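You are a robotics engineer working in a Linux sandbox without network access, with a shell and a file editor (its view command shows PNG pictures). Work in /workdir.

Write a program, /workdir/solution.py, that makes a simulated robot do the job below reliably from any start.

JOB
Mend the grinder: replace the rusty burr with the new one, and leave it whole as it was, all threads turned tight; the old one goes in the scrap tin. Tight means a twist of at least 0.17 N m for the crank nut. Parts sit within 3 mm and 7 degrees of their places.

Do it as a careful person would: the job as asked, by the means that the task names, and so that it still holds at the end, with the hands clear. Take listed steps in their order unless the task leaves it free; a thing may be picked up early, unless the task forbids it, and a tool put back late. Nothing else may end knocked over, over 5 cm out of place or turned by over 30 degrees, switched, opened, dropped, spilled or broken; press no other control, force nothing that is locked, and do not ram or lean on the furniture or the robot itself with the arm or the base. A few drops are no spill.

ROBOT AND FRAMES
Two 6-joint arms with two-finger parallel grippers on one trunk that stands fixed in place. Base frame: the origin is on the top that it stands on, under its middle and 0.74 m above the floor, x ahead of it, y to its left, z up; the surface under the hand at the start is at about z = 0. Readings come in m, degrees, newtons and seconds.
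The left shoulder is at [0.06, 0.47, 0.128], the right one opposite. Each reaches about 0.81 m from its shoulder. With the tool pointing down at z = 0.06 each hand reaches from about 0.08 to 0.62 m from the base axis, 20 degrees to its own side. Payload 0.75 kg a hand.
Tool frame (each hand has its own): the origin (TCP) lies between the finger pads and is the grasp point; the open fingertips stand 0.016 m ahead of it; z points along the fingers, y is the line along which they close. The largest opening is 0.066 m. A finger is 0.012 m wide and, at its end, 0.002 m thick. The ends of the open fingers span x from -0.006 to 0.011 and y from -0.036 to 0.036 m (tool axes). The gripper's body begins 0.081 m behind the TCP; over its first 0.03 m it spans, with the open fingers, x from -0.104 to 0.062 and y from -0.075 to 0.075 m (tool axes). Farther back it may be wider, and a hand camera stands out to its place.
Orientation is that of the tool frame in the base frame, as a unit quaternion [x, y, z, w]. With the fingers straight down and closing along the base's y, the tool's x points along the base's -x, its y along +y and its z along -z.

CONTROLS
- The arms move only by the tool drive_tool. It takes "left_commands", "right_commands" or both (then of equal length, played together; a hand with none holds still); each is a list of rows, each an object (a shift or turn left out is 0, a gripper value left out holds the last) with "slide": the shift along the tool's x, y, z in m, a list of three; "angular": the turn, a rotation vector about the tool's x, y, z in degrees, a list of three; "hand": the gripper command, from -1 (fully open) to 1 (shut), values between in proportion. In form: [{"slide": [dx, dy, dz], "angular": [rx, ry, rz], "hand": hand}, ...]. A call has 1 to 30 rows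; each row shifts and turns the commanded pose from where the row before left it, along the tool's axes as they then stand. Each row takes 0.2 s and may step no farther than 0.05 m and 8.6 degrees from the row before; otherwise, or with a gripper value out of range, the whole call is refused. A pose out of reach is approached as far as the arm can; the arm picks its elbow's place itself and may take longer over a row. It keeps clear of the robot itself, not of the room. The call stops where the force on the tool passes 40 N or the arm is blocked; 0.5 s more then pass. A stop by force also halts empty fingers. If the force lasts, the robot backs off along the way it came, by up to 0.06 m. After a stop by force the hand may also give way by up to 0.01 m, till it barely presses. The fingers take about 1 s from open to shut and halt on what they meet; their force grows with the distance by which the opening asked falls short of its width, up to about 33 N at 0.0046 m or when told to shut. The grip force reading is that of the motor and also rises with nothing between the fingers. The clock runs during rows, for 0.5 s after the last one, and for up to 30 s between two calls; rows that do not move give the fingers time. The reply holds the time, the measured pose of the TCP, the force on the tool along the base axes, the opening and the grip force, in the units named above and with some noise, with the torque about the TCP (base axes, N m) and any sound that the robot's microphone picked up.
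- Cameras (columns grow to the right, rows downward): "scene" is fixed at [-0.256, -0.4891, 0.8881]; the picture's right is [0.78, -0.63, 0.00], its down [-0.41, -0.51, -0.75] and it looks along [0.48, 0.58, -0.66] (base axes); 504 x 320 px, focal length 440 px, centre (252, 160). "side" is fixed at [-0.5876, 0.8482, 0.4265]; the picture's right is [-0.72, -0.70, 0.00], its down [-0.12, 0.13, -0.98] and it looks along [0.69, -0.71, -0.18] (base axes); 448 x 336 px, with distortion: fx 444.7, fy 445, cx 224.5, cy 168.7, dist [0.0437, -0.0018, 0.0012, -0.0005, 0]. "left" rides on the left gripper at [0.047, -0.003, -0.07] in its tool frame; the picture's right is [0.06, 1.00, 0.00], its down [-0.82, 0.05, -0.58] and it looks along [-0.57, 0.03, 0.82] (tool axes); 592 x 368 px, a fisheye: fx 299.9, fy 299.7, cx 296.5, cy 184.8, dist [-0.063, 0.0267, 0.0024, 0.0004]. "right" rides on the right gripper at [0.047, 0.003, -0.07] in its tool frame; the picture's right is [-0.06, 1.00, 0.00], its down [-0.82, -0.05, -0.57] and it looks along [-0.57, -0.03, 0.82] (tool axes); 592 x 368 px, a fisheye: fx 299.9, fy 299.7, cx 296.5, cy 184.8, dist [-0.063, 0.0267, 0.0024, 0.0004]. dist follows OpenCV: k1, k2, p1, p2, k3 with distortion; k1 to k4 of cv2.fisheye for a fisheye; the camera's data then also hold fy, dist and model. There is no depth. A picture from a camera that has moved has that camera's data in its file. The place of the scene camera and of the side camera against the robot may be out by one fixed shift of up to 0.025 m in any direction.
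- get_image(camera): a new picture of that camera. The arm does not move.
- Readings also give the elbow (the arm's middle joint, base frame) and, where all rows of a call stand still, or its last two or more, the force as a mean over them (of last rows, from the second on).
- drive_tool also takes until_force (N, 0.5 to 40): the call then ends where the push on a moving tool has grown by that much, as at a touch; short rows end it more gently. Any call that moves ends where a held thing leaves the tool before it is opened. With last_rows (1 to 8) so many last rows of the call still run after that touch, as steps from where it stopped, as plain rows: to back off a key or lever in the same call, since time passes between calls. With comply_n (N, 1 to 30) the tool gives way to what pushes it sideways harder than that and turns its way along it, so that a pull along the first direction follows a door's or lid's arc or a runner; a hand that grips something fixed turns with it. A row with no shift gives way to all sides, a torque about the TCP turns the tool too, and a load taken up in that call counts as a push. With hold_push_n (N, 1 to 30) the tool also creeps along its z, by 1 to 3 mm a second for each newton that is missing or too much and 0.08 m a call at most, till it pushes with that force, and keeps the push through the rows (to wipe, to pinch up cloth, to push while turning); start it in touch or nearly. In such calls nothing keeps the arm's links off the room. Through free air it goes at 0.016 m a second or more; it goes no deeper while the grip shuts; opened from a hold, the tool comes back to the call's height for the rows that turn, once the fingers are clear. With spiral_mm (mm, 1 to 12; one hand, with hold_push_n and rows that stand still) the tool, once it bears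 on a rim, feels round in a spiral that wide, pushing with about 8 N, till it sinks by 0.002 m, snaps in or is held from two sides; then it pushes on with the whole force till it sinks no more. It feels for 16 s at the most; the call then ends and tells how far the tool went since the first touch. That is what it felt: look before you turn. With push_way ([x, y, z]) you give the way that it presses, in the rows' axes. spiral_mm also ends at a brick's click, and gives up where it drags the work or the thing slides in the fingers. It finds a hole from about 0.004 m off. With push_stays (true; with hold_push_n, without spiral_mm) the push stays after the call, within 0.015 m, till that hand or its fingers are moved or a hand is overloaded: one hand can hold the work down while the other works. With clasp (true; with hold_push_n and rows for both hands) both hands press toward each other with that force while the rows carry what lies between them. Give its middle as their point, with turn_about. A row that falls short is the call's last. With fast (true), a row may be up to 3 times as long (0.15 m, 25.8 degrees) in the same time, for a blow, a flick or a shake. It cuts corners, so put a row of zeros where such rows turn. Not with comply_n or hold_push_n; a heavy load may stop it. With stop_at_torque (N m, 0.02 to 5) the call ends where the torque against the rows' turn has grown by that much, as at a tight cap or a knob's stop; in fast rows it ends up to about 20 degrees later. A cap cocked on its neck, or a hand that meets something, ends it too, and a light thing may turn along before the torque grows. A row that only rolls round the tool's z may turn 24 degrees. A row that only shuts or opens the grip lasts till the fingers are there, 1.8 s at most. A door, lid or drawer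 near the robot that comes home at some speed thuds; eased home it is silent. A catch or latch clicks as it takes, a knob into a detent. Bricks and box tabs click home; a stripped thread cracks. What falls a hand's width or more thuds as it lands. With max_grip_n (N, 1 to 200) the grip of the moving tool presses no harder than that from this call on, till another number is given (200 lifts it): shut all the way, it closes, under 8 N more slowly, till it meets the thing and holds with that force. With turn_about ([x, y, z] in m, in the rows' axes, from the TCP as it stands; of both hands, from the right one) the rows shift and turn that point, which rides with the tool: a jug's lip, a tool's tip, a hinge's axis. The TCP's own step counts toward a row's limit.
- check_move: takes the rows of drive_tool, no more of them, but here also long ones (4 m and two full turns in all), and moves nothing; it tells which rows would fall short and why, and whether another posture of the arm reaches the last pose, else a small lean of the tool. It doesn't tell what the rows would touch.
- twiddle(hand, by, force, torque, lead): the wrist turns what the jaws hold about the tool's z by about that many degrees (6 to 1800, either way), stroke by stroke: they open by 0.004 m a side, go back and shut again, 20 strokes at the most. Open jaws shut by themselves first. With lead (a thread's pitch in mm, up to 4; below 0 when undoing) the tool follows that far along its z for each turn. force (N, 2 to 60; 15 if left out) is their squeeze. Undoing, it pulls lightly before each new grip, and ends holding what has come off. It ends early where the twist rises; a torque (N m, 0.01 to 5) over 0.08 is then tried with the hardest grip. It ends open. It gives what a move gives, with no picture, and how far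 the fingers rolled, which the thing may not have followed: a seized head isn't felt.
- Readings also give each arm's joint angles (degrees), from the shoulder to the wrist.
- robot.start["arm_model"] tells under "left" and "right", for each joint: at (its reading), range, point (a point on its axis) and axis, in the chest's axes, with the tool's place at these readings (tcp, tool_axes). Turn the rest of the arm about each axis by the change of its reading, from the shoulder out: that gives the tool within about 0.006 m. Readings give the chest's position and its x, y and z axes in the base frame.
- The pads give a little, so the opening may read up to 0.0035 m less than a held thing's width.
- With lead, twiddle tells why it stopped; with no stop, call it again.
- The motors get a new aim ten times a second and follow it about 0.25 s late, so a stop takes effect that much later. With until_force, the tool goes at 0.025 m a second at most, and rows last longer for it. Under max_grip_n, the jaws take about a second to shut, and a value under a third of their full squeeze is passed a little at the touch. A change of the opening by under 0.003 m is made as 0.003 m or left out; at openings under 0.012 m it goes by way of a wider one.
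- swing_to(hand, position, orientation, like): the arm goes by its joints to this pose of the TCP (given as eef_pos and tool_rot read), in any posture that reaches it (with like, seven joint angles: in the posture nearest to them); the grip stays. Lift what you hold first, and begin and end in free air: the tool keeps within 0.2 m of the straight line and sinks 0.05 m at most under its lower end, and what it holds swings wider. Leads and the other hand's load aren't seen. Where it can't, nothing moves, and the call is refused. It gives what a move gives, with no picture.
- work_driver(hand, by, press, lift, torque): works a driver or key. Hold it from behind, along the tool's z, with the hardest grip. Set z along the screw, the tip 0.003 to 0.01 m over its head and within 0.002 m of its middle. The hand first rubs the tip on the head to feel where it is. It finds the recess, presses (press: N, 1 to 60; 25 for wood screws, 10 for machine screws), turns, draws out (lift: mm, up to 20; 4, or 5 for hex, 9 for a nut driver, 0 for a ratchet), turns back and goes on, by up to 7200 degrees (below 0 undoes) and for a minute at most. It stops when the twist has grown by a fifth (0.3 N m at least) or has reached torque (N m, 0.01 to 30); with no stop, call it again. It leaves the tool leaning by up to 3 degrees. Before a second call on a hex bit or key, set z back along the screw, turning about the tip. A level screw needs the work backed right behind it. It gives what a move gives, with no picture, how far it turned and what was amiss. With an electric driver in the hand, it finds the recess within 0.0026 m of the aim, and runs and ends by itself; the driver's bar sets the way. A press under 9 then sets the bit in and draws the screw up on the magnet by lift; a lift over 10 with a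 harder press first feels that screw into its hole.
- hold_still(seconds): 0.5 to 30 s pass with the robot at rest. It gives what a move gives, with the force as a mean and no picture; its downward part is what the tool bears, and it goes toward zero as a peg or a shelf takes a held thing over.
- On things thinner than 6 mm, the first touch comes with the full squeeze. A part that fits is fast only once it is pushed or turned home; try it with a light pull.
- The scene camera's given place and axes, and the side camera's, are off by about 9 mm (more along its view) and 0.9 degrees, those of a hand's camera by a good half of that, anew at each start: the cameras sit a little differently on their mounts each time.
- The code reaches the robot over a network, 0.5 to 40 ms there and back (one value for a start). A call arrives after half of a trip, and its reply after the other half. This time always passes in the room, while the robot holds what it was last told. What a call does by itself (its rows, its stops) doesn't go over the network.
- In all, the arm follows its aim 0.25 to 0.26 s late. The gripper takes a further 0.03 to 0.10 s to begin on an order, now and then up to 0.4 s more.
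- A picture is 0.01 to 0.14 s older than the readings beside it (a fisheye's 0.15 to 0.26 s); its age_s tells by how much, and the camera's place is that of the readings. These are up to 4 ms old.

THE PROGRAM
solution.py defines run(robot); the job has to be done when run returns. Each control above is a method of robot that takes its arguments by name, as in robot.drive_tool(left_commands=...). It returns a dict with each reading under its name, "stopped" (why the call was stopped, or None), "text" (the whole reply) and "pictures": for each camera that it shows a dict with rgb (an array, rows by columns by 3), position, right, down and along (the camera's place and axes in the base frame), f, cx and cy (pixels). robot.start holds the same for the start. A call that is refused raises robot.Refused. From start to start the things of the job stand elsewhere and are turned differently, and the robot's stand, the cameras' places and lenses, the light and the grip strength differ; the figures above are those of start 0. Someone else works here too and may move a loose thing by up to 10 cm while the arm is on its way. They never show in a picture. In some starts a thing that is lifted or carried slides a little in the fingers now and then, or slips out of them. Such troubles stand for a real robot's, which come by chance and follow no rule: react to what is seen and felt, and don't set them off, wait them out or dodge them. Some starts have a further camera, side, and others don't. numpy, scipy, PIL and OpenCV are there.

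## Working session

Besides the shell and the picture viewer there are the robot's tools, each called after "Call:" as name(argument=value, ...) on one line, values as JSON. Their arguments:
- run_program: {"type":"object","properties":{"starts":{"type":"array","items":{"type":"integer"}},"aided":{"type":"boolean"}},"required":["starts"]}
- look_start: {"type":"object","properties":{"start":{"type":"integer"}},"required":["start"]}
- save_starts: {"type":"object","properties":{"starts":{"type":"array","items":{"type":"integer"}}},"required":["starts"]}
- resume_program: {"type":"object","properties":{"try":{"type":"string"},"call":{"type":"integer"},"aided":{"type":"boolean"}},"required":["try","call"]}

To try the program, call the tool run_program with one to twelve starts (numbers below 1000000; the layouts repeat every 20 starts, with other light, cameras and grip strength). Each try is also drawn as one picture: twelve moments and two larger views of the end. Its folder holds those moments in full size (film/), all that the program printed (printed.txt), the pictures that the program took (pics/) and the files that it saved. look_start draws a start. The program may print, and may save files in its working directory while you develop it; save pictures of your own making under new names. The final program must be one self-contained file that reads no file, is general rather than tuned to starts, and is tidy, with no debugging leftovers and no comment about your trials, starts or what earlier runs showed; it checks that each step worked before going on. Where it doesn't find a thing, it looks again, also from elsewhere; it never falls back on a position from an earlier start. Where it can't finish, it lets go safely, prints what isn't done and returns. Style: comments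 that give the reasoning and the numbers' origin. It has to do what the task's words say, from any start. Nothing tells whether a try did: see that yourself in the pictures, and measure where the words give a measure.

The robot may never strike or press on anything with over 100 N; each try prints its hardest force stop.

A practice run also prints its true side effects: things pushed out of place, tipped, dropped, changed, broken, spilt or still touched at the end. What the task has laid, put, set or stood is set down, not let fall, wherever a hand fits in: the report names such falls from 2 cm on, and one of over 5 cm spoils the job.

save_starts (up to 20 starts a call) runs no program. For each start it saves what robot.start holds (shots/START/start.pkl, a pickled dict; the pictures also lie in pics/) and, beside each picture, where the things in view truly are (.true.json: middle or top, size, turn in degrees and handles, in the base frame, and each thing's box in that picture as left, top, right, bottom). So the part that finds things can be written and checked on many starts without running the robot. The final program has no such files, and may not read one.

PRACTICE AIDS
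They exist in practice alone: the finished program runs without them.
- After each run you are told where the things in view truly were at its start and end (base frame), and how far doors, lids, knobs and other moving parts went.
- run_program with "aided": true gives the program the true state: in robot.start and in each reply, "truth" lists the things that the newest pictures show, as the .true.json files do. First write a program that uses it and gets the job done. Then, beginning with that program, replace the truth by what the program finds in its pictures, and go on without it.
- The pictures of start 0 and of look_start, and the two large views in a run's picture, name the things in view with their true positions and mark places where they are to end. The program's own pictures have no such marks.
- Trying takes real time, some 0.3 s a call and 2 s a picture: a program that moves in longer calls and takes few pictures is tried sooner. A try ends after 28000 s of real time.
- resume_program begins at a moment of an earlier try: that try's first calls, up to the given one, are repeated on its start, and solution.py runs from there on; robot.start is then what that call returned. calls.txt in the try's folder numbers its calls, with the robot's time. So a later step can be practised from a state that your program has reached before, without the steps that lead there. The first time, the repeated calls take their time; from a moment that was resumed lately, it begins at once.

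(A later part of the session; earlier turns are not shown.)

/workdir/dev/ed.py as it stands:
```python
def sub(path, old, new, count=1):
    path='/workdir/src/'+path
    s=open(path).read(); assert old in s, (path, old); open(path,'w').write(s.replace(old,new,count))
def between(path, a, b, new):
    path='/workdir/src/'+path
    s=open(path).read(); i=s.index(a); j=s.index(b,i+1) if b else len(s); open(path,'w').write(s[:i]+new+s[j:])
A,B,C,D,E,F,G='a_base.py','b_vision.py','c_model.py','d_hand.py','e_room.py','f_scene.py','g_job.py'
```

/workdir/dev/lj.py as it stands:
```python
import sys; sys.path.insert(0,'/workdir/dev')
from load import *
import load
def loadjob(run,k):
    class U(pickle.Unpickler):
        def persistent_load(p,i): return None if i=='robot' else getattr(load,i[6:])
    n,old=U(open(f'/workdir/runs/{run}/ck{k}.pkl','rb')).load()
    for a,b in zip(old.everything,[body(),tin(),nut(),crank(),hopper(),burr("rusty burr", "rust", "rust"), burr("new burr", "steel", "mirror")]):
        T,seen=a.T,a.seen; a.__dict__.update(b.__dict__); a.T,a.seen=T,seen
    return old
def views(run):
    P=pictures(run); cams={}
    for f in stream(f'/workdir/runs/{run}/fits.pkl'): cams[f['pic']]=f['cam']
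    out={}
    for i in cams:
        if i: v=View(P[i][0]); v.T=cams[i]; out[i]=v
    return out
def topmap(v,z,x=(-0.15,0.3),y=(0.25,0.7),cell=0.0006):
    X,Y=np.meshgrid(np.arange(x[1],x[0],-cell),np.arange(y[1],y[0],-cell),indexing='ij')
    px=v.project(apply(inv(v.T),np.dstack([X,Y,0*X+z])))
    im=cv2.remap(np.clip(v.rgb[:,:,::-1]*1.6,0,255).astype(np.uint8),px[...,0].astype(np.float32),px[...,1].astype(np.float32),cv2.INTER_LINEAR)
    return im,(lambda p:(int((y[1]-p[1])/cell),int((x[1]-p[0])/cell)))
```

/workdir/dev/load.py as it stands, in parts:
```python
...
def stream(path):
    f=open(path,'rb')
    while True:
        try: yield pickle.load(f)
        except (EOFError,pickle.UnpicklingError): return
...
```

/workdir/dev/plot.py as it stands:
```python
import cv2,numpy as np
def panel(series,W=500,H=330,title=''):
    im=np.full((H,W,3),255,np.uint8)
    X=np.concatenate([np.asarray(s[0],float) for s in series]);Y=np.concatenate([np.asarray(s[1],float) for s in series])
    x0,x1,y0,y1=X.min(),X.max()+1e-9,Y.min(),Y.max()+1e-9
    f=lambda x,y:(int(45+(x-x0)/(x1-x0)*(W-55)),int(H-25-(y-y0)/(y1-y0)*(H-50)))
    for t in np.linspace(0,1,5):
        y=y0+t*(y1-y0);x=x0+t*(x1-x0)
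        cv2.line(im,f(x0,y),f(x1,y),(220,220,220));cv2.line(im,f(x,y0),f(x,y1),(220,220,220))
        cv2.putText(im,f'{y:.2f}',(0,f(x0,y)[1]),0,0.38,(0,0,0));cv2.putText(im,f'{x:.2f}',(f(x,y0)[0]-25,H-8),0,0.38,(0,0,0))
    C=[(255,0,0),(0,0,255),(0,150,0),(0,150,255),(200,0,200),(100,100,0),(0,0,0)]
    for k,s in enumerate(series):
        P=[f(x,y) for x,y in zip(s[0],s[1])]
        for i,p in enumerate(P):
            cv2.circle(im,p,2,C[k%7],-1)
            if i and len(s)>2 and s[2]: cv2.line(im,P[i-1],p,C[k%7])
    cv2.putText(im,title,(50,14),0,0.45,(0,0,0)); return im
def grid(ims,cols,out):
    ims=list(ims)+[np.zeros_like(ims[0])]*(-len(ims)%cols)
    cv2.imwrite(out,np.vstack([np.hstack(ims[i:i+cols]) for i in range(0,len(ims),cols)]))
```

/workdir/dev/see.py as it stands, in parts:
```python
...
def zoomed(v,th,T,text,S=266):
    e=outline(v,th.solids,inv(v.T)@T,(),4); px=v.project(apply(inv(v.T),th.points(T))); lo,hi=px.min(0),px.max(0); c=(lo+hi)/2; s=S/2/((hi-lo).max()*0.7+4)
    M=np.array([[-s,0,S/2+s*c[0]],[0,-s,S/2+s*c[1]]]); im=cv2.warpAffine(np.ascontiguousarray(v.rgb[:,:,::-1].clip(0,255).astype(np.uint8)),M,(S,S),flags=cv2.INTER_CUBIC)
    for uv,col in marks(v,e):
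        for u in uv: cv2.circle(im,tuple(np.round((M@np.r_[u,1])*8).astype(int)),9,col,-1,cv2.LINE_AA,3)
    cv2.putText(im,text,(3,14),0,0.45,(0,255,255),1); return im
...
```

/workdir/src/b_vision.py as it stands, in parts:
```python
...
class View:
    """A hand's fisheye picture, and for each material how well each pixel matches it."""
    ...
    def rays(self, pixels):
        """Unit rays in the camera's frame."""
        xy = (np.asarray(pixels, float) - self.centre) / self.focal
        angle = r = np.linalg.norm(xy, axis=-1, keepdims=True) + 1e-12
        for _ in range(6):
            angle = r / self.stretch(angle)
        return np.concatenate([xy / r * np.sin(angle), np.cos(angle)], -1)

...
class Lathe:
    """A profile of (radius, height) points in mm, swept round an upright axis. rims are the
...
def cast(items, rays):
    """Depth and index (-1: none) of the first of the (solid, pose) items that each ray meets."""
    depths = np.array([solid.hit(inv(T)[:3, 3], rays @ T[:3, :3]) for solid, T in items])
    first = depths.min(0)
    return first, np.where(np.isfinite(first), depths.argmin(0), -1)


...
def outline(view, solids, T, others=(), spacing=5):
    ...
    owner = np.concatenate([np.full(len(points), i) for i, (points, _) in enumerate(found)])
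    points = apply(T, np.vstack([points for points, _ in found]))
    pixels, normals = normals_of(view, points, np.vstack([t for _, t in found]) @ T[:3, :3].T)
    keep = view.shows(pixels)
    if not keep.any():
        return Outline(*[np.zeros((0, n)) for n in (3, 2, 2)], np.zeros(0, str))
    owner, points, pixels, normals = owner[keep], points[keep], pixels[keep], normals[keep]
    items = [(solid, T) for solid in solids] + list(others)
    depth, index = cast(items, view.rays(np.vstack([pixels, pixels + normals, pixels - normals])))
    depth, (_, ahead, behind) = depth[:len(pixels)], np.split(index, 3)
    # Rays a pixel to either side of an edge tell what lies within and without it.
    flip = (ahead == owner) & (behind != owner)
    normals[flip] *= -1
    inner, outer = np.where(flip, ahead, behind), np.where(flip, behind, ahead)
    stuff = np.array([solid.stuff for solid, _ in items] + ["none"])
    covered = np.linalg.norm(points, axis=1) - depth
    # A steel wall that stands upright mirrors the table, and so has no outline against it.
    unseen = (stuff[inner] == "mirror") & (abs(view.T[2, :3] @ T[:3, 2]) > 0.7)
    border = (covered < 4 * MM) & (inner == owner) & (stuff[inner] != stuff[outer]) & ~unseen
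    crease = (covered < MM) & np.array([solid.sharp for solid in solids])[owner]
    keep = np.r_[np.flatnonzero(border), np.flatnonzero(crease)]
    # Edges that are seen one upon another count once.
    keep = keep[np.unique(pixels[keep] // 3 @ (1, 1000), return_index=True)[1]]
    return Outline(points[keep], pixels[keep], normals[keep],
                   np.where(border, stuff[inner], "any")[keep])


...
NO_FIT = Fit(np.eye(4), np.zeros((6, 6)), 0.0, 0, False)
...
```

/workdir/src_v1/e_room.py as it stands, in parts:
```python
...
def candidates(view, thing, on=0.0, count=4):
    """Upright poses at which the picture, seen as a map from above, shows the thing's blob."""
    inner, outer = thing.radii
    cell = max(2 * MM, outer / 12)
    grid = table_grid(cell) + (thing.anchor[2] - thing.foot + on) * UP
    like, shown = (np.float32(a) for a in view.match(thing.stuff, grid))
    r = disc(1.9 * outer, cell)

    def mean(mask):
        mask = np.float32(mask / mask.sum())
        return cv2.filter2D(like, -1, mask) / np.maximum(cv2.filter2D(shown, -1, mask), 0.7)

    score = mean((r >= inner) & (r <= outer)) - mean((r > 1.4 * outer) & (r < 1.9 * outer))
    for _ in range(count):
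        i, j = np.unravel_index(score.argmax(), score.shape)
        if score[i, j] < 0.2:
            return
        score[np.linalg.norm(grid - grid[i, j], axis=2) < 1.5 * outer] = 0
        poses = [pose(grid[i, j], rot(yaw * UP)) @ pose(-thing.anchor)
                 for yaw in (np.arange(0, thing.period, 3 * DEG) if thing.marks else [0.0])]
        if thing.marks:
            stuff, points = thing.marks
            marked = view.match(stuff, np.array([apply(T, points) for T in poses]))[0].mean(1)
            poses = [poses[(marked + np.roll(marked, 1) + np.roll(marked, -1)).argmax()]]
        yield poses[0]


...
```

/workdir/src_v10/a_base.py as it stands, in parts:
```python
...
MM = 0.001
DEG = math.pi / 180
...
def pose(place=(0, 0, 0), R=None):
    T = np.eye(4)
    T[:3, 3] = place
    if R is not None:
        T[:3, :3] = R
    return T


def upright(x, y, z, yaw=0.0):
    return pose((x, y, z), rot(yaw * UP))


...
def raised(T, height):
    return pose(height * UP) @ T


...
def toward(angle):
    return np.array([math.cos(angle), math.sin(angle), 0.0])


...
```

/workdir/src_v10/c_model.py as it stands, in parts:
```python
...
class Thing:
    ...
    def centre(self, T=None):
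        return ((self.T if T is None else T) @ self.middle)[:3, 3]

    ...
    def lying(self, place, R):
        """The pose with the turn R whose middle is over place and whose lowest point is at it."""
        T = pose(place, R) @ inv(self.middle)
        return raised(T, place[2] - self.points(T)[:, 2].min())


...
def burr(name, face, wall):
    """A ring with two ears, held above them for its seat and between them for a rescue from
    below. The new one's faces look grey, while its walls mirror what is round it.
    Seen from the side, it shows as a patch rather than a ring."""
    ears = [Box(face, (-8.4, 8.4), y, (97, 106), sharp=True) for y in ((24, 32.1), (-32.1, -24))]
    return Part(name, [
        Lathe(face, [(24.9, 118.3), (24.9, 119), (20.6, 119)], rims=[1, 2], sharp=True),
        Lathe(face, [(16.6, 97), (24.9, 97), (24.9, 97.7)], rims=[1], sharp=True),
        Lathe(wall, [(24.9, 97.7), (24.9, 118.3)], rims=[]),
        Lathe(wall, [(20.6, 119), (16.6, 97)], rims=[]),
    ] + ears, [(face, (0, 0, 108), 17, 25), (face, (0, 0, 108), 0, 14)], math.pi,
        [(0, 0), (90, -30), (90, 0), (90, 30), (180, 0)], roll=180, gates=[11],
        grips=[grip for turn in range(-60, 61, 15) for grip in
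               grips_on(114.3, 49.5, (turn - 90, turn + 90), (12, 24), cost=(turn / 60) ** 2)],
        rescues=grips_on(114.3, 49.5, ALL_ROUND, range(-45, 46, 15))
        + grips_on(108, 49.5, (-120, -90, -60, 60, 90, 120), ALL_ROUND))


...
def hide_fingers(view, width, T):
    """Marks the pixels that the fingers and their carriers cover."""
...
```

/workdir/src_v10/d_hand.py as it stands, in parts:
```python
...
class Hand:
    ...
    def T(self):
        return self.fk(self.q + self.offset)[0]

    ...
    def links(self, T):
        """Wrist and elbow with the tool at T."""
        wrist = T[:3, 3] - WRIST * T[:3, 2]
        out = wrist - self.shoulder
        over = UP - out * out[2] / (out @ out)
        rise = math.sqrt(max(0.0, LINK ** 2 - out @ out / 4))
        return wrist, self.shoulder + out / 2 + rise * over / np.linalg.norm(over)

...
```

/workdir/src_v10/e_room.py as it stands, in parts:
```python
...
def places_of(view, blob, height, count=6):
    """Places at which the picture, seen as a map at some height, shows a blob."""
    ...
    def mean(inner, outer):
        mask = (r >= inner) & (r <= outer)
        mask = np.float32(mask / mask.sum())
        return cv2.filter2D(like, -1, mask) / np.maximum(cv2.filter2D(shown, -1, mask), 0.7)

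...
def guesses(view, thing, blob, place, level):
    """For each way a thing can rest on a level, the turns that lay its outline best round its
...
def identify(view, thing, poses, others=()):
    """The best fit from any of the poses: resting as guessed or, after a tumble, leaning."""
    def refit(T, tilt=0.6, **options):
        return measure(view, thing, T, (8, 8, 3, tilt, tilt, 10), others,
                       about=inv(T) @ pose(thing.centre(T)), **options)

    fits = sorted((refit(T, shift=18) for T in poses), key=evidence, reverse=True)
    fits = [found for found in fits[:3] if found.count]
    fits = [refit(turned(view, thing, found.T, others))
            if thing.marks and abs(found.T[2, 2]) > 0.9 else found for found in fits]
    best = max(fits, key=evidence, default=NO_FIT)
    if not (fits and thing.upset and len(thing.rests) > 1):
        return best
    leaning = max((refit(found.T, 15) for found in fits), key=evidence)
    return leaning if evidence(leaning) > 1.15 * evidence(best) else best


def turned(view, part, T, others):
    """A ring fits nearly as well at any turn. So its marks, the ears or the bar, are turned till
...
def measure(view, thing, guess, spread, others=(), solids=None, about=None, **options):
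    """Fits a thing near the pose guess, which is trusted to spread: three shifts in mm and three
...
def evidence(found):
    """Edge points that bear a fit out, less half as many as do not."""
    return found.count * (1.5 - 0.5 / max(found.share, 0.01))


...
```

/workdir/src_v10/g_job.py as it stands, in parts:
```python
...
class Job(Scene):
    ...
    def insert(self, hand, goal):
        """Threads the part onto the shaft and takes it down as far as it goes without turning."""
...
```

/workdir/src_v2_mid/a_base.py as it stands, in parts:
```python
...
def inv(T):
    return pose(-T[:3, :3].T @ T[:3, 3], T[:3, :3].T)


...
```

View /workdir/v/a.png

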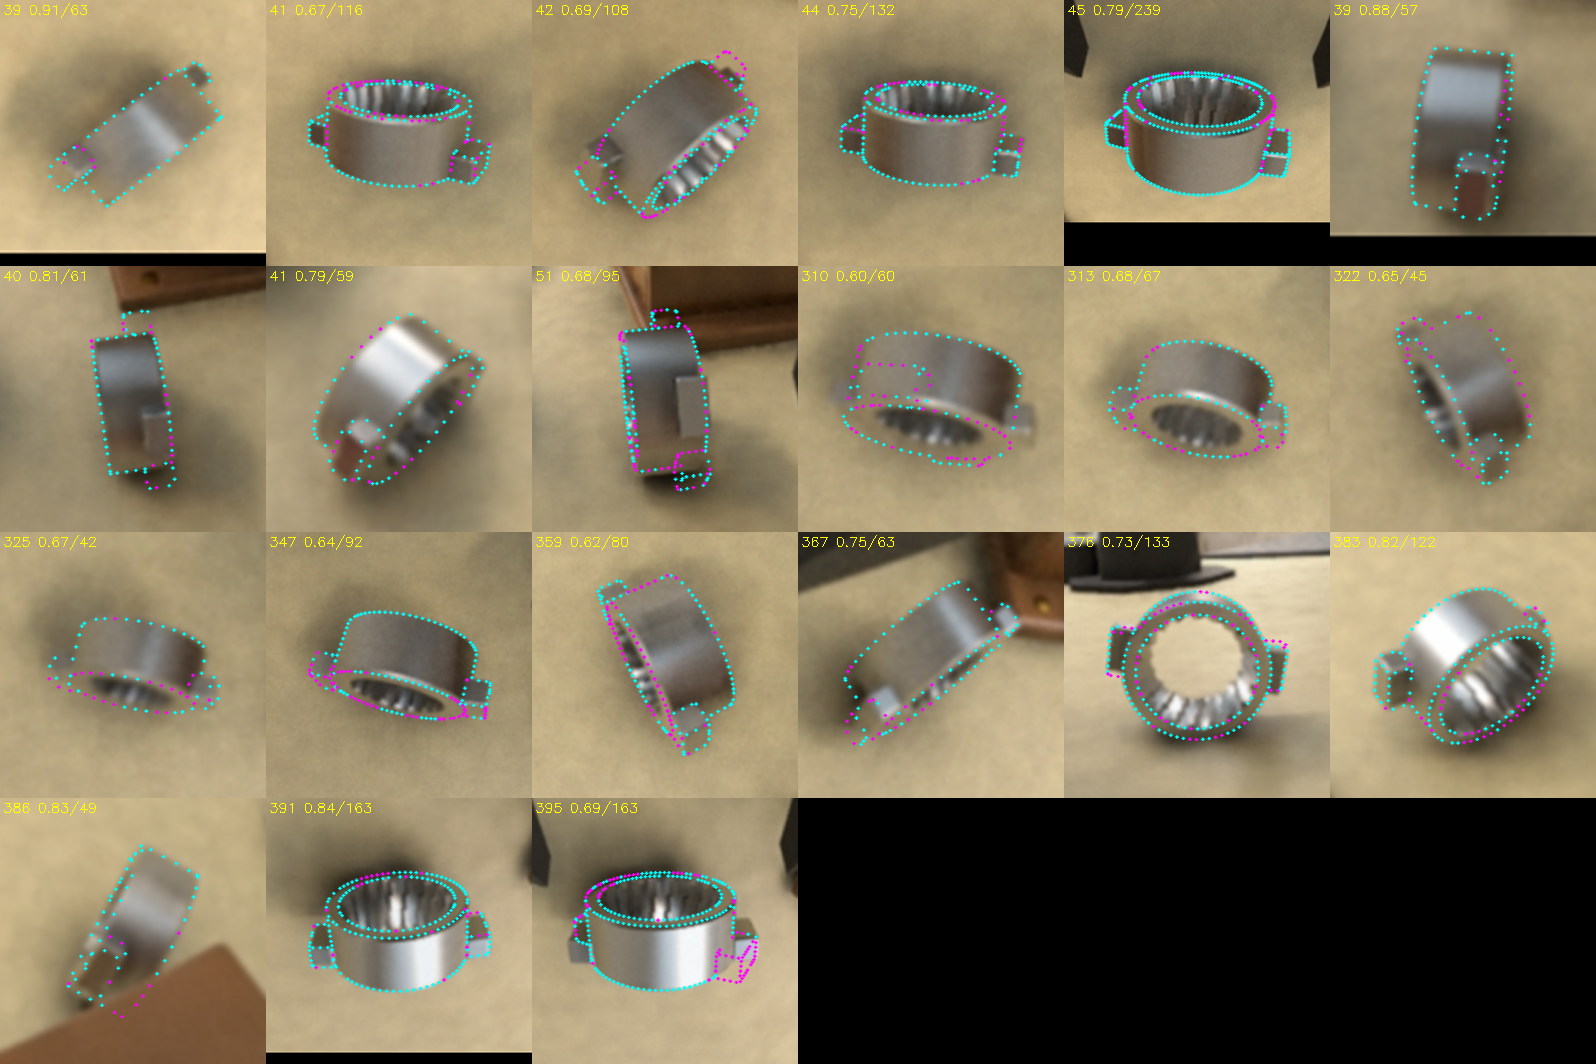

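```bash
cd /workdir && cat > dev/newtest.py <<'E'
"""newtest.py [v]: the standing new burr, found afresh near its true place and judged by its axis"""
import sys,time; sys.path.insert(0,'/workdir/dev')
from see import *
D=[d for d in pickle.load(open('/workdir/dev/tumbleset.pkl','rb')) if 'new' in d['name'] and d['tilt']<140 and d['i']!=47]
J=loadjob('036_start103',1); th=J.new; th.upset=True; th.T=None
YAW={'025':159,'036':177,'043':-59}
def one(d):
    v=View(d['pic']); v.T=d['cam']; hide_fingers(v,d['width'],inv(d['eye'])); eye=v.T[:3,3]
    best=NO_FIT; t0=time.time()
    for blob in th.blobs:
        if best.sure and best.share>0.8: break
        for p in places_of(v,blob,blob.centre[2]-th.foot):
            if np.linalg.norm((p-d['c'])[:2])<0.06:
                f=identify(v,th,list(guesses(v,th,blob,p,0)))
                if f.sure and evidence(f)>1.15*evidence(best)*best.sure or not best.sure and evidence(f)>evidence(best): best=f
    f=best; off=math.acos(np.clip(f.T[:3,2]@toward(YAW[d['run'][:3]]*DEG),-1,1))/DEG
    res='miss' if not f.sure else 'ok' if off<15 else 'flip' if off>165 else 'wrong'
    dist=np.linalg.norm(eye-d['c'])
    return res,dist,time.time()-t0,zoomed(v,th,f.T if f.count else th.lying(d['c']*(1,1,0),np.eye(3)),f"{d['i']} {res} {f.share:.2f}/{f.count} {off:.0f}",200),f.share
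R=Pool(2).map(one,D,1)
print('near',dict(Counter(r[0] for r in R if r[1]<0.25)),'far',dict(Counter(r[0] for r in R if r[1]>=0.25)),'time %.1f'%np.mean([r[2] for r in R]),'share %.3f'%np.mean([r[4] for r in R if r[1]<0.25]))
grid([r[3] for r in R],8,'/workdir/v/a.png')
E
python3 dev/newtest.py
python3 - <<'E'
import sys; sys.path.insert(0,'dev')
from ed import *
sub(C,'''        Lathe(wall, [(24.9, 97.7), (24.9, 118.3)], rims=[]),
''','''        Lathe(face, [(17, 96.9), (20, 96.9)], rims=[0]),
        Lathe(wall, [(24.9, 97.7), (24.9, 118.3)], rims=[]),
''')
sub(C,"Lathe(face, [(16.6, 97), (24.9, 97), (24.9, 97.7)]","Lathe(face, [(20, 97), (24.9, 97), (24.9, 97.7)]")
sub(C,"[(17, 96.9), (20, 96.9)]","[(17, 97), (20, 97)]")
E
python3 dev/newtest.py
python3 - <<'E'
import sys; sys.path.insert(0,'dev')
from ed import *
sub(E,'''    fits = [refit(turned(view, thing, found.T, others))
            if thing.marks and abs(found.T[2, 2]) > 0.9 else found for found in fits]
''','''    if thing.marks:
        fits = [refit(turned(view, thing, found.T, others)) for found in fits]
''')
E
python3 dev/newtest.py
```

```text
near {'ok': 10, 'miss': 4} far {'ok': 8, 'miss': 5, 'flip': 2, 'wrong': 2} time 1.4 share 0.725
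near {'ok': 10, 'miss': 4} far {'ok': 11, 'flip': 2, 'wrong': 1, 'miss': 3} time 1.4 share 0.728
near {'ok': 8, 'miss': 6} far {'ok': 9, 'flip': 3, 'wrong': 1, 'miss': 4} time 1.6 share 0.732
```

View /workdir/v/a.png

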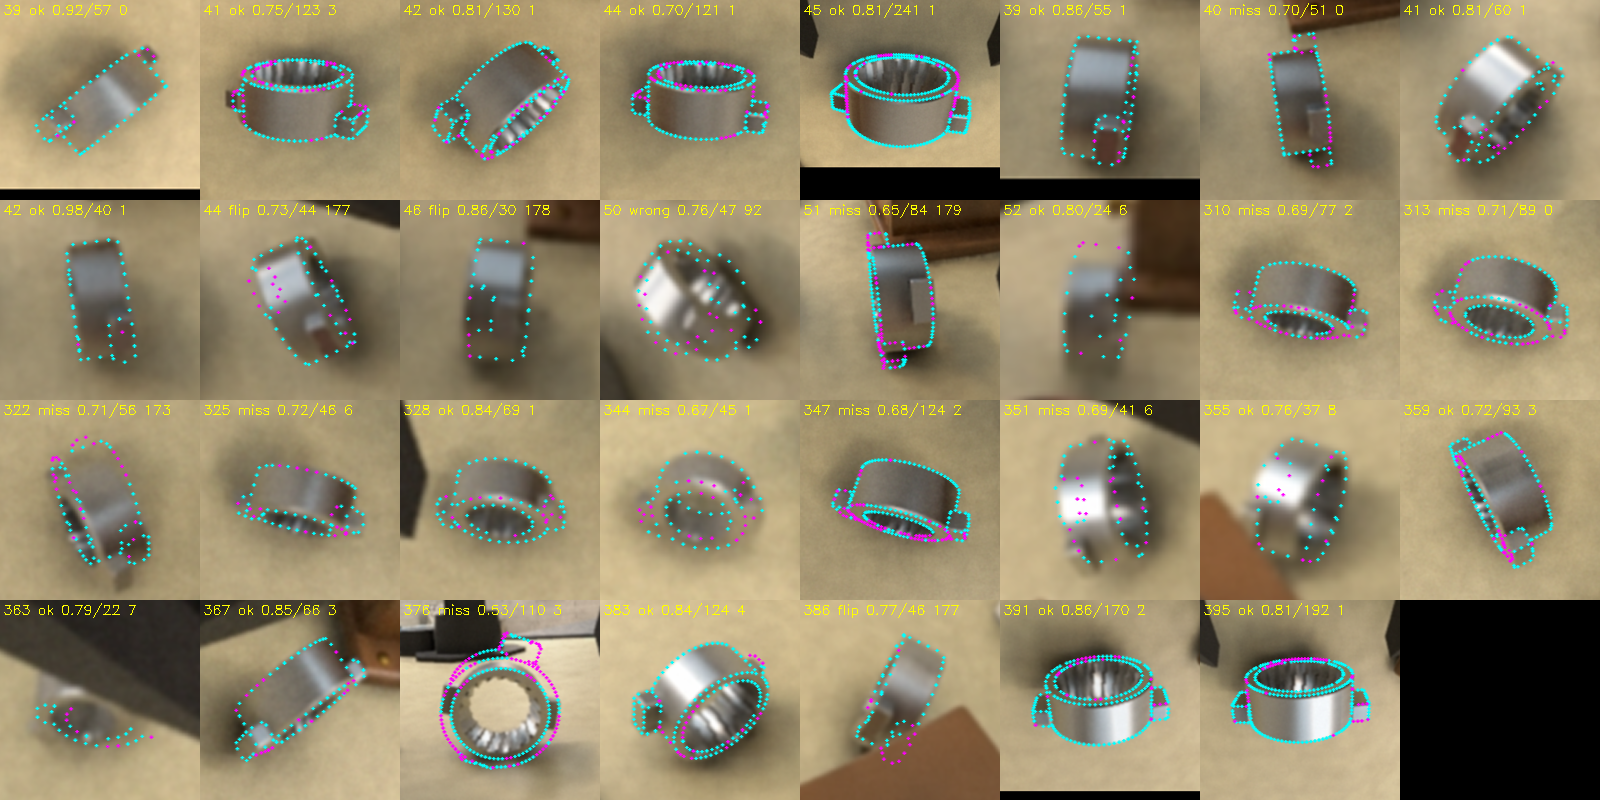

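```bash
cd /workdir && python3 - <<'E'
import sys; sys.path.insert(0,'dev')
from ed import *
sub(B,'''    depth, index = cast(items, view.rays(np.vstack([pixels, pixels + normals, pixels - normals])))
    depth, (_, ahead, behind) = depth[:len(pixels)], np.split(index, 3)
''','''    rays = view.rays(np.vstack([pixels, pixels + normals, pixels - normals]))
    depth, index = cast(items, rays)
    _, ahead, behind = np.split(index, 3)
''')
sub(B,'''    covered = np.linalg.norm(points, axis=1) - depth
    # A steel wall that stands upright mirrors the table, and so has no outline against it.
    unseen = (stuff[inner] == "mirror") & (abs(view.T[2, :3] @ T[:3, 2]) > 0.7)
    border = (covered < 4 * MM) & (inner == owner) & (stuff[inner] != stuff[outer]) & ~unseen
    crease = (covered < MM) & np.array([solid.sharp for solid in solids])[owner]
''','''    covered = np.linalg.norm(points, axis=1) - depth[:len(points)]
    border = (covered < 4 * MM) & (inner == owner) & (stuff[inner] != stuff[outer])
    crease = (covered < MM) & np.array([solid.sharp for solid in solids])[owner]
    # Steel that stands upright mirrors the table, and so has no outline against it. That goes for
    # a thing's walls or, if it lies on its side, for its flat faces.
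    if abs(view.T[2, :3] @ T[:3, 2]) > 0.7:
        border &= stuff[inner] != "mirror"
    else:
        level = (rays @ T[:3, 2] * depth).reshape(3, -1) - points @ T[:3, 2]
        face = np.abs(np.where(flip, level[1], level[2])) < 0.01 * MM
        seen = ~face | (stuff[inner] != "steel") | (stuff[outer] != "none")
        border, crease = border & seen, crease & seen
''')
E
python3 dev/newtest.py
python3 - <<'E'
import sys; sys.path.insert(0,'dev')
from ed import *
sub(E,'''    if thing.marks:
        fits = [refit(turned(view, thing, found.T, others)) for found in fits]
''','''    if thing.marks:
        fits = ([refit(turned(view, thing, found.T, others)) for found in fits]
                + [found for found in fits if abs(found.T[2, 2]) < 0.9])
''')
E
python3 dev/newtest.py
```

```text
near {'ok': 11, 'miss': 3} far {'ok': 8, 'miss': 5, 'wrong': 3, 'flip': 1} time 1.5 share 0.775
near {'ok': 11, 'miss': 3} far {'ok': 8, 'miss': 5, 'wrong': 3, 'flip': 1} time 1.6 share 0.778
```

View /workdir/v/a.png

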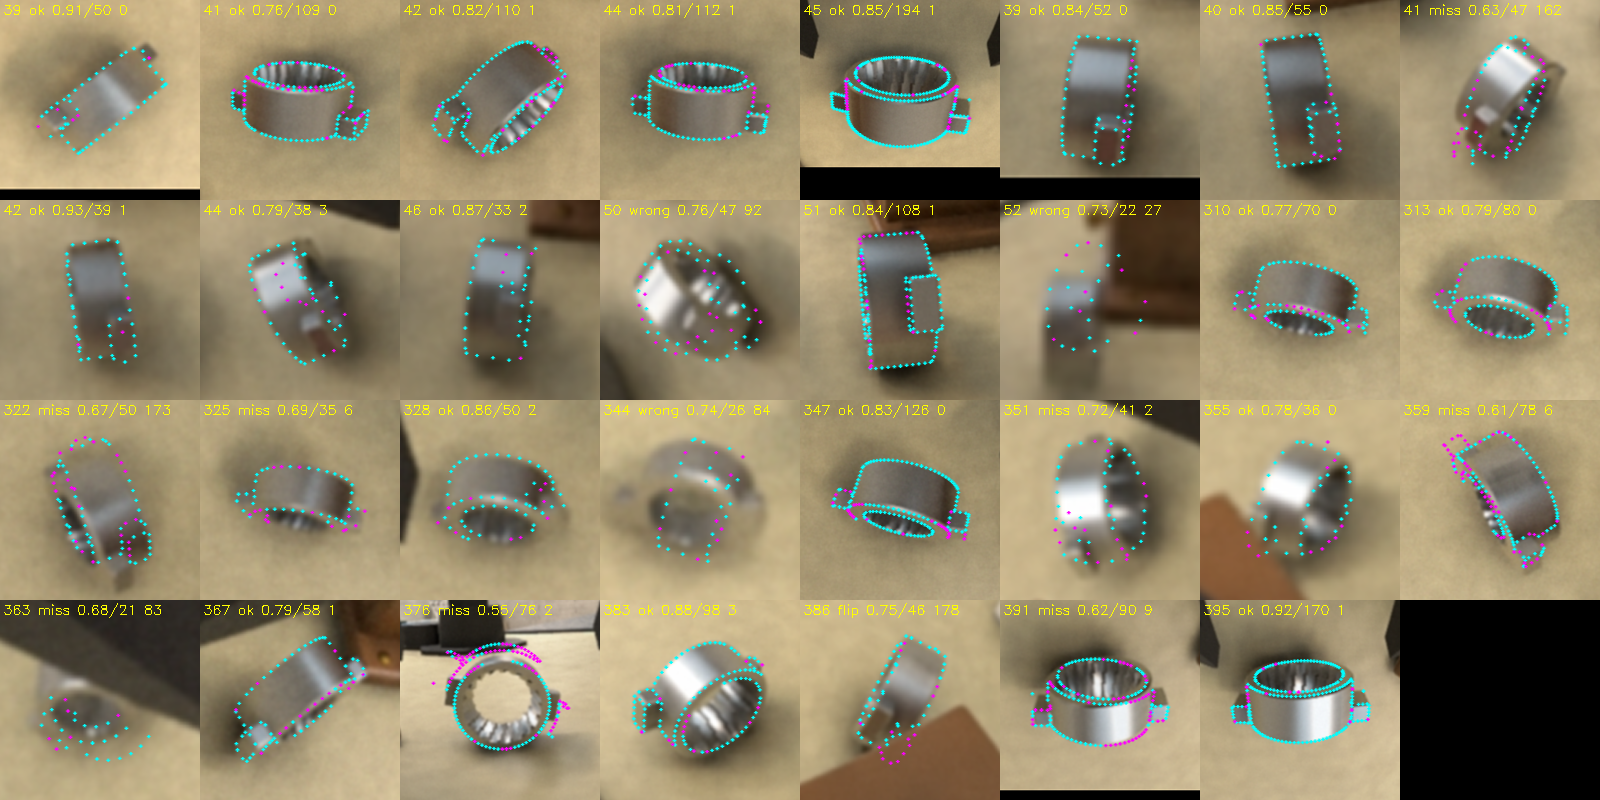

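```bash
cd /workdir && python3 - <<'E'
import sys; sys.path.insert(0,'dev')
from ed import *
between(E,'def identify(','def turned(','''def identify(view, thing, poses, others=()):
    """The best fit from any of the poses: resting as guessed or, after a tumble, leaning."""
    def refit(T, tilt=0.6, **options):
        return measure(view, thing, T, (8, 8, 3, tilt, tilt, 10), others,
                       about=inv(T) @ pose(thing.centre(T)), **options)

    def with_marks(found):
        return refit(turned(view, thing, found.T, others)) if thing.marks else found

    fits = sorted((refit(T, shift=18) for T in poses), key=evidence, reverse=True)
    fits = [with_marks(found) for found in fits[:3] if found.count]
    best = max(fits, key=evidence, default=NO_FIT)
    if not (fits and thing.upset and len(thing.rests) > 1):
        return best
    # On its side a ring shows several rims close together, and a fit may catch the wrong one.
    if thing.marks and abs(best.T[2, 2]) < 0.5 and 0.5 < best.share < 0.8:
        centre = pose(thing.centre(best.T))
        again = max((refit(raised(pose(shift * MM * best.T[:3, 2]) @ centre, 0)
                           @ upright(0, 0, 0, turn * DEG) @ inv(centre) @ best.T,
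                           reaches=(5, 4, 3, 2, 2))
                     for shift in (-4, 0, 4) for turn in (-10, 0, 10, 180)), key=evidence)
        best = max(best, again, with_marks(again), key=evidence)
    leaning = max((refit(found.T, 15) for found in fits), key=evidence)
    return leaning if evidence(leaning) > 1.15 * evidence(best) else best


''')
E
python3 dev/newtest.py
```

```text
near {'ok': 12, 'miss': 2} far {'ok': 8, 'miss': 4, 'wrong': 3, 'flip': 2} time 1.7 share 0.791
```

View /workdir/v/a.png

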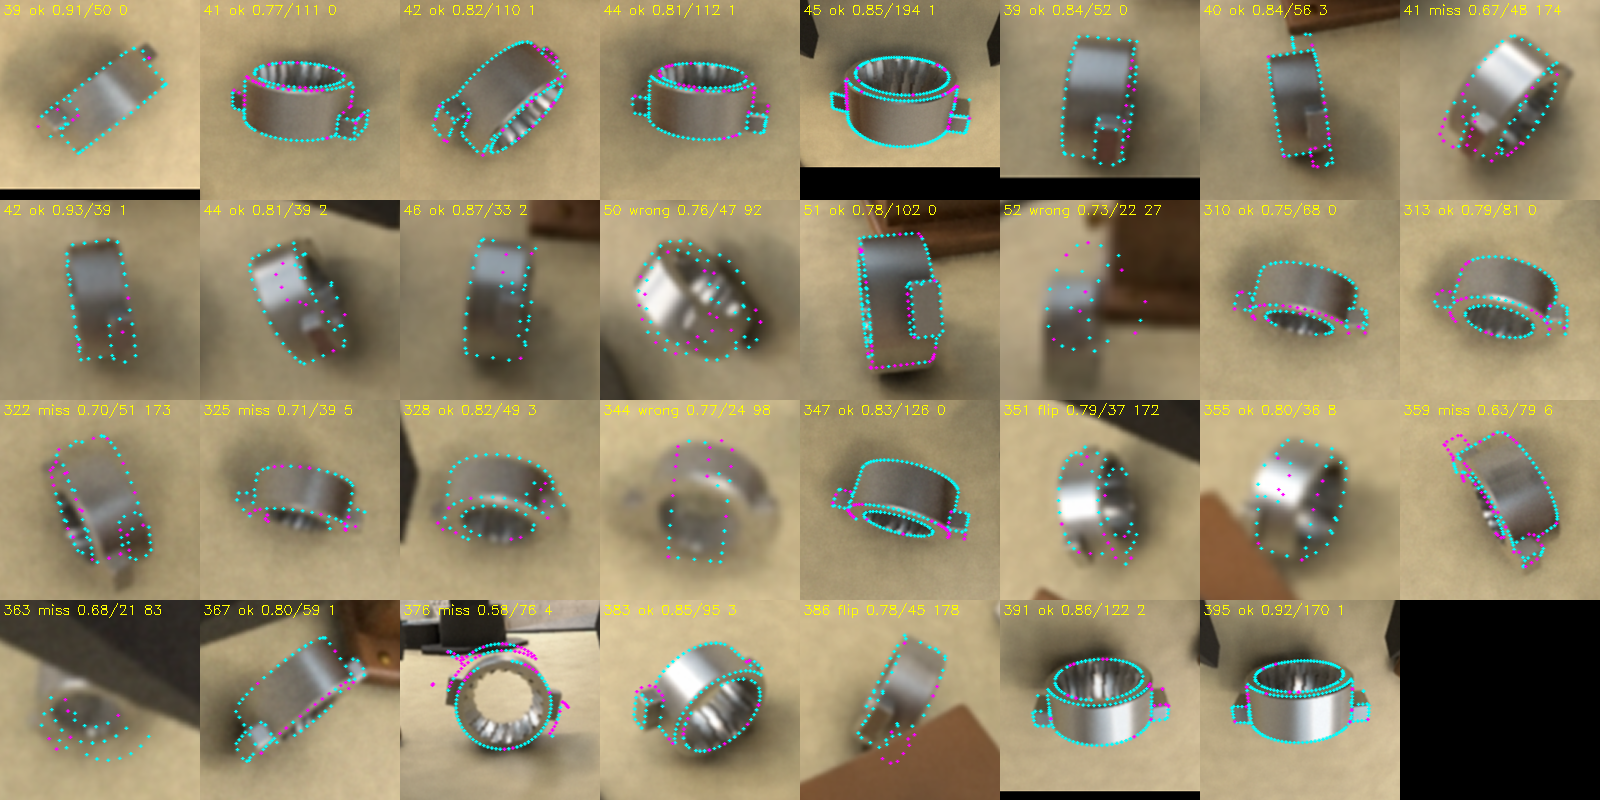

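```bash
cd /workdir && cat > dev/phantom.py <<'E'
import sys; sys.path.insert(0,'/workdir/dev')
from load import *
rows=[]
for d in sorted(glob.glob('/workdir/runs/035_*')+glob.glob('/workdir/runs/036_*')+glob.glob('/workdir/runs/039_*')+glob.glob('/workdir/runs/042_*')):
    for i,(n,k,r) in enumerate(stream(d+'/log.pkl')):
        if n!='drive_tool': continue
        side='left' if 'left_commands' in k else 'right'
        q=r[side+'_joint angles']; f=np.array(r[side+'_wrist_force'])
        rows.append((d.split('/')[-1],i,side,q[1],q[3],np.linalg.norm(f),f,r[side+'_eef_pos']))
pickle.dump(rows,open('/tmp/ph.pkl','wb'))
e=np.array([r[4] for r in rows]); F=np.array([r[5] for r in rows])
for lo,hi in ((0,14),(14,18),(18,22),(22,26),(26,30),(30,36),(36,45),(45,60),(60,180)):
    m=(e>=lo)&(e<hi)
    if m.any(): print(lo,hi,m.sum(),len({r[0] for r,x in zip(rows,m) if x}),'runs; |F| median %.1f p90 %.1f p99 %.1f max %.1f'%tuple(np.percentile(F[m],(50,90,99,100))))
for r in sorted(rows,key=lambda r:-r[5])[:25]: print(r)
E
python3 dev/phantom.py
```

```text
22 26 1 1 runs; |F| median 13.4 p90 13.4 p99 13.4 max 13.4
26 30 5 2 runs; |F| median 13.3 p90 17.2 p99 17.3 max 17.3
30 36 43 8 runs; |F| median 14.4 p90 17.7 p99 18.0 max 18.2
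36 45 453 27 runs; |F| median 11.4 p90 16.5 p99 18.5 max 19.6
45 60 3938 48 runs; |F| median 6.6 p90 13.6 p99 16.2 max 19.1
60 180 17147 48 runs; |F| median 5.1 p90 10.9 p99 14.6 max 26.5
('039_start125', 516, 'left', 16.4, 79.5, np.float64(26.520558063509903), array([ 15.9, -20.3,   6.2]), [0.2921, 0.0507, 0.1767])
('039_start125', 517, 'left', 16.3, 79.8, np.float64(25.849371365663806), array([ 16.1, -18.7,   7.7]), [0.2922, 0.0508, 0.1768])
('039_start125', 515, 'left', 16.5, 79.4, np.float64(24.126955879264997), array([ 14.9, -18.9,   1.7]), [0.292, 0.0507, 0.1767])
('039_start125', 518, 'left', 16.0, 80.2, np.float64(23.68649404196408), array([ 15.2, -16.5,   7.6]), [0.2922, 0.0509, 0.1768])
('039_start125', 513, 'left', 16.6, 79.1, np.float64(23.423279018958898), array([ 13.8, -18.6,   3.5]), [0.2919, 0.0506, 0.1765])
('036_start90', 407, 'right', 11.2, 141.9, np.float64(22.84928882919554), array([-7.7, -6.2, 20.6]), [0.1592, -0.2304, 0.0349])
('036_start99', 152, 'left', -16.4, 152.9, np.float64(22.828709994215618), array([-5.3,  7.5, 20.9]), [0.1699, 0.2749, 0.0204])
('039_start125', 152, 'left', -16.4, 153.1, np.float64(22.713432149281182), array([-3.9,  6.2, 21.5]), [0.1692, 0.2761, 0.0194])
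('039_start128', 152, 'left', -18.5, 154.7, np.float64(22.005681084665387), array([-1. ,  6.5, 21. ]), [0.0841, 0.27, 0.0201])
('035_start85', 153, 'left', -20.1, 156.5, np.float64(21.116107595861507), array([-4.3,  4.4, 20.2]), [0.1704, 0.2894, 0.0205])
('039_start125', 512, 'left', 16.7, 78.9, np.float64(21.09288979727529), array([ 12.3, -17.1,  -1.1]), [0.2919, 0.0506, 0.1767])
('042_start135', 153, 'left', -17.1, 153.7, np.float64(20.777150911518163), array([-0.8,  5.2, 20.1]), [0.173, 0.3012, 0.0176])
('036_start118', 151, 'left', -11.8, 149.1, np.float64(20.681876123794957), array([-6.2,  1.1, 19.7]), [0.2946, 0.4124, 0.0182])
('042_start133', 155, 'right', -6.0, 140.6, np.float64(20.343303566530192), array([ 0.4, -3.7, 20. ]), [0.0451, -0.197, 0.0257])
('035_start87', 333, 'right', 12.5, 81.5, np.float64(20.341828826337125), array([-0.7, -1.1, 20.3]), [0.2481, -0.0518, 0.1913])
('042_start137', 158, 'right', -1.4, 136.4, np.float64(19.933890739140715), array([ 0.6, -6. , 19. ]), [0.0524, -0.1824, 0.0191])
('039_start125', 511, 'left', 16.8, 78.7, np.float64(19.73448757885545), array([ 12.9, -14.8,   2. ]), [0.2918, 0.0506, 0.1768])
('035_start82', 150, 'left', -12.4, 149.3, np.float64(19.592090240706835), array([-1.3,  4.6, 19. ]), [0.1058, 0.2273, 0.021])
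('042_start132', 546, 'right', 37.6, 38.1, np.float64(19.57191865914019), array([ -8.5, -15.5,  -8.4]), [0.287, 0.0057, 0.2039])
('039_start131', 156, 'left', 0.5, 135.7, np.float64(19.52255106280939), array([-0.6,  5.9, 18.6]), [0.0635, 0.1419, 0.0245])
('039_start127', 255, 'left', 35.9, 37.9, np.float64(19.443765067496575), array([ 11.8, -14.9,   4.1]), [0.3564, 0.0015, 0.2371])
('039_start125', 510, 'left', 16.8, 78.7, np.float64(19.355619339096336), array([ 11. , -15.8,   2. ]), [0.2918, 0.0506, 0.1767])
('035_start84', 543, 'left', 32.5, 47.8, np.float64(19.13818173181559), array([ -6.1,  14.5, -10.9]), [0.2424, -0.0056, 0.1999])
('042_start136', 153, 'left', -14.8, 151.7, np.float64(19.094239969163475), array([-4.3,  4.3, 18.1]), [0.1995, 0.2969, 0.0178])
('035_start86', 149, 'left', -12.1, 148.1, np.float64(19.043108989868223), array([-0.2,  5.6, 18.2]), [0.0869, 0.2326, 0.0247])
```

```bash
cd /workdir && cat dev/plansim.py; python3 - <<'E'
import pickle
rows=pickle.load(open('/tmp/ph.pkl','rb'))
for r in rows:
    if r[4]<33: print(r[0],r[1],r[2],r[4],round(r[5],1),r[7])
E
grep -n "REACH" src/*.py
```

```text
"""plansim.py seed0 n : runs the planner alone, with things shifted and tumbled at random"""
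import sys,time; sys.path.insert(0,'/workdir/dev')
from lj import *
import load, os
load.say=lambda *a:None
runs={}
for d in sorted(glob.glob('/workdir/runs/03[0-4]*/ck1.pkl')):
    r=d.split('/')[-2]
    if os.path.exists(d.replace('ck1','ck0')): runs[int(r.split('start')[1])%20]=r
def free(job,thing,T):
    h=job.room.heights(job.things(thing))>0
    h=cv2.dilate(np.uint8(h),np.ones((5,5),np.uint8))
    pts=thing.points(T); pts=np.vstack([pts,(pts+pts.mean(0))/2])
    return not job.room.at(h,pts).any() and pts[:,0].min()>0.0
def shift(job,thing,rng):
    for _ in range(30):
        T=pose(rng.uniform(0.04,0.1)*toward(rng.uniform(0,7)))@thing.T
        if free(job,thing,T): thing.T=T; return
def tumble(job,part,near,rng):
    for _ in range(60):
        R=rot(rng.uniform(0,7)*UP)@part.layings[rng.integers(len(part.layings))]
        T=part.lying(near*(1,1,0)+rng.uniform(0,0.13)*toward(rng.uniform(0,7)),R)
        if free(job,part,T): part.T=T; return True
def routed(job,hand,start,goal,points,but=()):
    q=hand.ik(start,hand.q) 
    if q is None: return True
    keep=hand.q; hand.q=q
    ok=job.room.route(job.room.floors(job.things(*but)),hand,goal,points) is not None
    hand.q=keep; return ok
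def sim(seed):
    rng=np.random.default_rng(seed); job=loadjob(runs[seed%20],1); log=[]
    job.parking=lambda hand,part,grip,where: next((P for _,P in job.spaces(hand,part,grip,where)),None)
    steps=[(job.nut,'table'),(job.crank,'table'),(job.hopper,'table'),(job.old,'tin'),(job.new,'seat'),(job.hopper,'seat'),(job.crank,'seat'),(job.nut,'seat')]
    mv,slip=rng.integers(3,8),rng.integers(0,12)
    for k,(part,where) in enumerate(steps):
        if k==mv and seed>=20: shift(job,job.tin if k==3 else part,rng)
        if k==slip and seed>=20 and tumble(job,part,job.body.T[:3,3] if rng.random()<.5 else part.centre(),rng): log.append(f'[{part.name} tumbled {tilt_of(part.T)/DEG:.0f}]')
        failures=Counter()
        for n in range(8):
            if job.lies(part)==where: break
            try: way,spare=job.plan(part,where,failures)
            except Trouble as t: return 'FAIL '+str(t)+f' {part.centre()} tilt {tilt_of(part.T)/DEG:.0f}',log
            if spare is not None: part.T=spare; failures['table']+=1
            else: part.T=job.best_goal(job.floors_at(part,where),way.hand,part,way.grip,where)[1]
            log.append(f'{part.name[:3]}:{way.hand.side[0]}{way.cost:.1f}'+(f'({part.centre()[0]:.2f},{part.centre()[1]:.2f})' if spare is not None else '!'))
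        else: return 'LOOP '+part.name,log
    return 'ok',log
for seed in range(int(sys.argv[1]),int(sys.argv[2])):
    t=time.time(); r,log=sim(seed); print(seed,r,f'{time.time()-t:.0f}s',' '.join(log),flush=True)
035_start92 42 right 28.7 9.1 [0.2877, 0.0042, 0.2236]
035_start92 45 right 30.1 8.2 [0.2893, 0.0065, 0.2157]
035_start92 97 right 32.8 14.2 [0.2883, 0.0028, 0.2314]
035_start92 98 right 32.8 14.2 [0.2883, 0.0029, 0.2314]
035_start92 427 right 29.2 17.3 [0.2902, 0.0059, 0.2211]
035_start92 430 right 29.0 1.5 [0.289, 0.0036, 0.2232]
035_start92 431 right 29.6 16.9 [0.2893, 0.0059, 0.2188]
035_start92 432 right 31.5 14.3 [0.2891, 0.0052, 0.2153]
035_start92 433 right 31.3 5.9 [0.2888, 0.0047, 0.2174]
035_start92 434 right 32.2 17.8 [0.2892, 0.0058, 0.2123]
035_start92 510 right 25.2 13.4 [0.2888, 0.0036, 0.2319]
035_start98 227 left 31.7 1.6 [0.2021, 0.0375, 0.3619]
036_start118 221 left 31.1 15.2 [0.2038, 0.0396, 0.363]
042_start132 41 right 30.3 14.1 [0.2899, 0.0058, 0.2199]
042_start132 44 right 30.7 15.0 [0.29, 0.0056, 0.2181]
042_start132 475 right 30.8 17.2 [0.2886, 0.0054, 0.2227]
042_start132 478 right 31.3 4.5 [0.2896, 0.0062, 0.2217]
042_start132 479 right 32.3 16.8 [0.2895, 0.0058, 0.2182]
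042_start132 488 right 30.7 14.4 [0.2885, 0.0053, 0.2264]
042_start132 489 right 30.3 13.7 [0.2893, 0.0057, 0.2265]
042_start132 490 right 30.7 3.9 [0.2902, 0.0072, 0.2195]
042_start132 491 right 31.7 0.8 [0.2896, 0.0072, 0.2139]
042_start132 492 right 31.7 6.1 [0.2895, 0.0071, 0.2138]
042_start132 493 right 32.0 15.1 [0.2896, 0.0073, 0.2135]
042_start132 495 right 30.4 6.5 [0.2882, 0.0054, 0.2287]
042_start132 496 right 32.5 9.2 [0.2875, 0.006, 0.2188]
042_start132 607 right 26.3 13.3 [0.2904, 0.0049, 0.2239]
src/d_hand.py:11:# join it to the shoulder. At REACH the elbow is still bent by 15 degrees.
src/d_hand.py:12:WRIST, LINK, REACH = 0.2, 0.303, 0.601
src/d_hand.py:96:        if (span > REACH or math.hypot(*(wrist - self.shoulder)[:2]) < 0.16 or roll > 160 * DEG
src/d_hand.py:100:        return (max(0.0, span - 0.54) / (REACH - 0.54)) ** 2 + 0.5 * (roll / math.pi) ** 2
src/d_hand.py:105:        return min(math.sqrt(max(0.0, REACH ** 2 - out[:2] @ out[:2])) - out[2], 0.38 - T[2, 3])
```

```bash
cd /workdir && (python3 dev/plansim.py 0 10 > /tmp/pa0.txt & python3 dev/plansim.py 10 20 > /tmp/pa1.txt; wait) && python3 - <<'E'
import sys; sys.path.insert(0,'dev')
from ed import *
sub(D,'''# join it to the shoulder. At REACH the elbow is still bent by 15 degrees.
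WRIST, LINK, REACH = 0.2, 0.303, 0.601''','''# join it to the shoulder. At REACH the elbow is still bent by 26 degrees; in a straighter arm
# the joints' friction can read as a push of 40 N, which stops it.
WRIST, LINK, REACH = 0.2, 0.303, 0.59''')
E
(python3 dev/plansim.py 0 10 > /tmp/pb0.txt & python3 dev/plansim.py 10 20 > /tmp/pb1.txt; wait); cat /tmp/pa0.txt /tmp/pa1.txt | sed 's/ [0-9]*s / /' > /tmp/pa.txt;  cat /tmp/pb0.txt /tmp/pb1.txt | sed 's/ [0-9]*s / /' > /tmp/pb.txt; diff <(sed 's/[0-9]\.[0-9]\([(!]\)/\1/g' /tmp/pa.txt) <(sed 's/[0-9]\.[0-9]\([(!]\)/\1/g' /tmp/pb.txt) | cut -c1-220; wc -l /tmp/pb.txt
```

```text
13c13
< 12 ok cra:r(0.39,-0.18) cra:r(0.09,-0.22) hop:r(0.51,-0.24) rus:r! new:l! hop:r! cra:r! cra:r!
---
> 12 FAIL neither hand can move the crank nut from where it lies [ 0.29 -0.    0.19] tilt 0 
20 /tmp/pb.txt
```

```bash
cd /workdir && cp src_v10/d_hand.py src/d_hand.py && python3 - <<'E'
import sys; sys.path.insert(0,'/workdir/dev')
from lj import *
import load
load.say=lambda *a:None
for run in ('035_start92','042_start132','035_start98','036_start118','039_start127'):
    job=loadjob(run,1)
    for part in (job.nut,job.crank,job.hopper,job.old):
        s=[]
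        for h in job.hands:
            best=min(((np.linalg.norm(h.links(part.T@g.T)[0]-h.shoulder),np.linalg.norm(h.links(raised(part.T@g.T,part.clear+4*MM))[0]-h.shoulder)) for g in part.grips))
            s.append(np.round(np.array(best)*1000))
        print(run,part.name,s)
E
```

```text
035_start92 crank nut [array([591., 599.]), array([587., 596.])]
035_start92 crank [array([552., 566.]), array([549., 563.])]
035_start92 hopper [array([542., 587.]), array([539., 584.])]
035_start92 rusty burr [array([478., 525.]), array([475., 522.])]
042_start132 crank nut [array([593., 601.]), array([588., 596.])]
042_start132 crank [array([554., 568.]), array([549., 563.])]
042_start132 hopper [array([544., 589.]), array([539., 585.])]
042_start132 rusty burr [array([480., 527.]), array([475., 522.])]
035_start98 crank nut [array([479., 489.]), array([718., 724.])]
035_start98 crank [array([444., 462.]), array([677., 689.])]
035_start98 hopper [array([432., 488.]), array([669., 706.])]
035_start98 rusty burr [array([362., 422.]), array([610., 647.])]
036_start118 crank nut [array([481., 491.]), array([716., 723.])]
036_start118 crank [array([447., 464.]), array([676., 687.])]
036_start118 hopper [array([435., 490.]), array([668., 705.])]
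036_start118 rusty burr [array([364., 424.]), array([608., 646.])]
039_start127 crank nut [array([614., 622.]), array([536., 545.])]
039_start127 crank [array([573., 587.]), array([497., 513.])]
039_start127 hopper [array([564., 608.]), array([486., 536.])]
039_start127 rusty burr [array([502., 547.]), array([421., 474.])]
```

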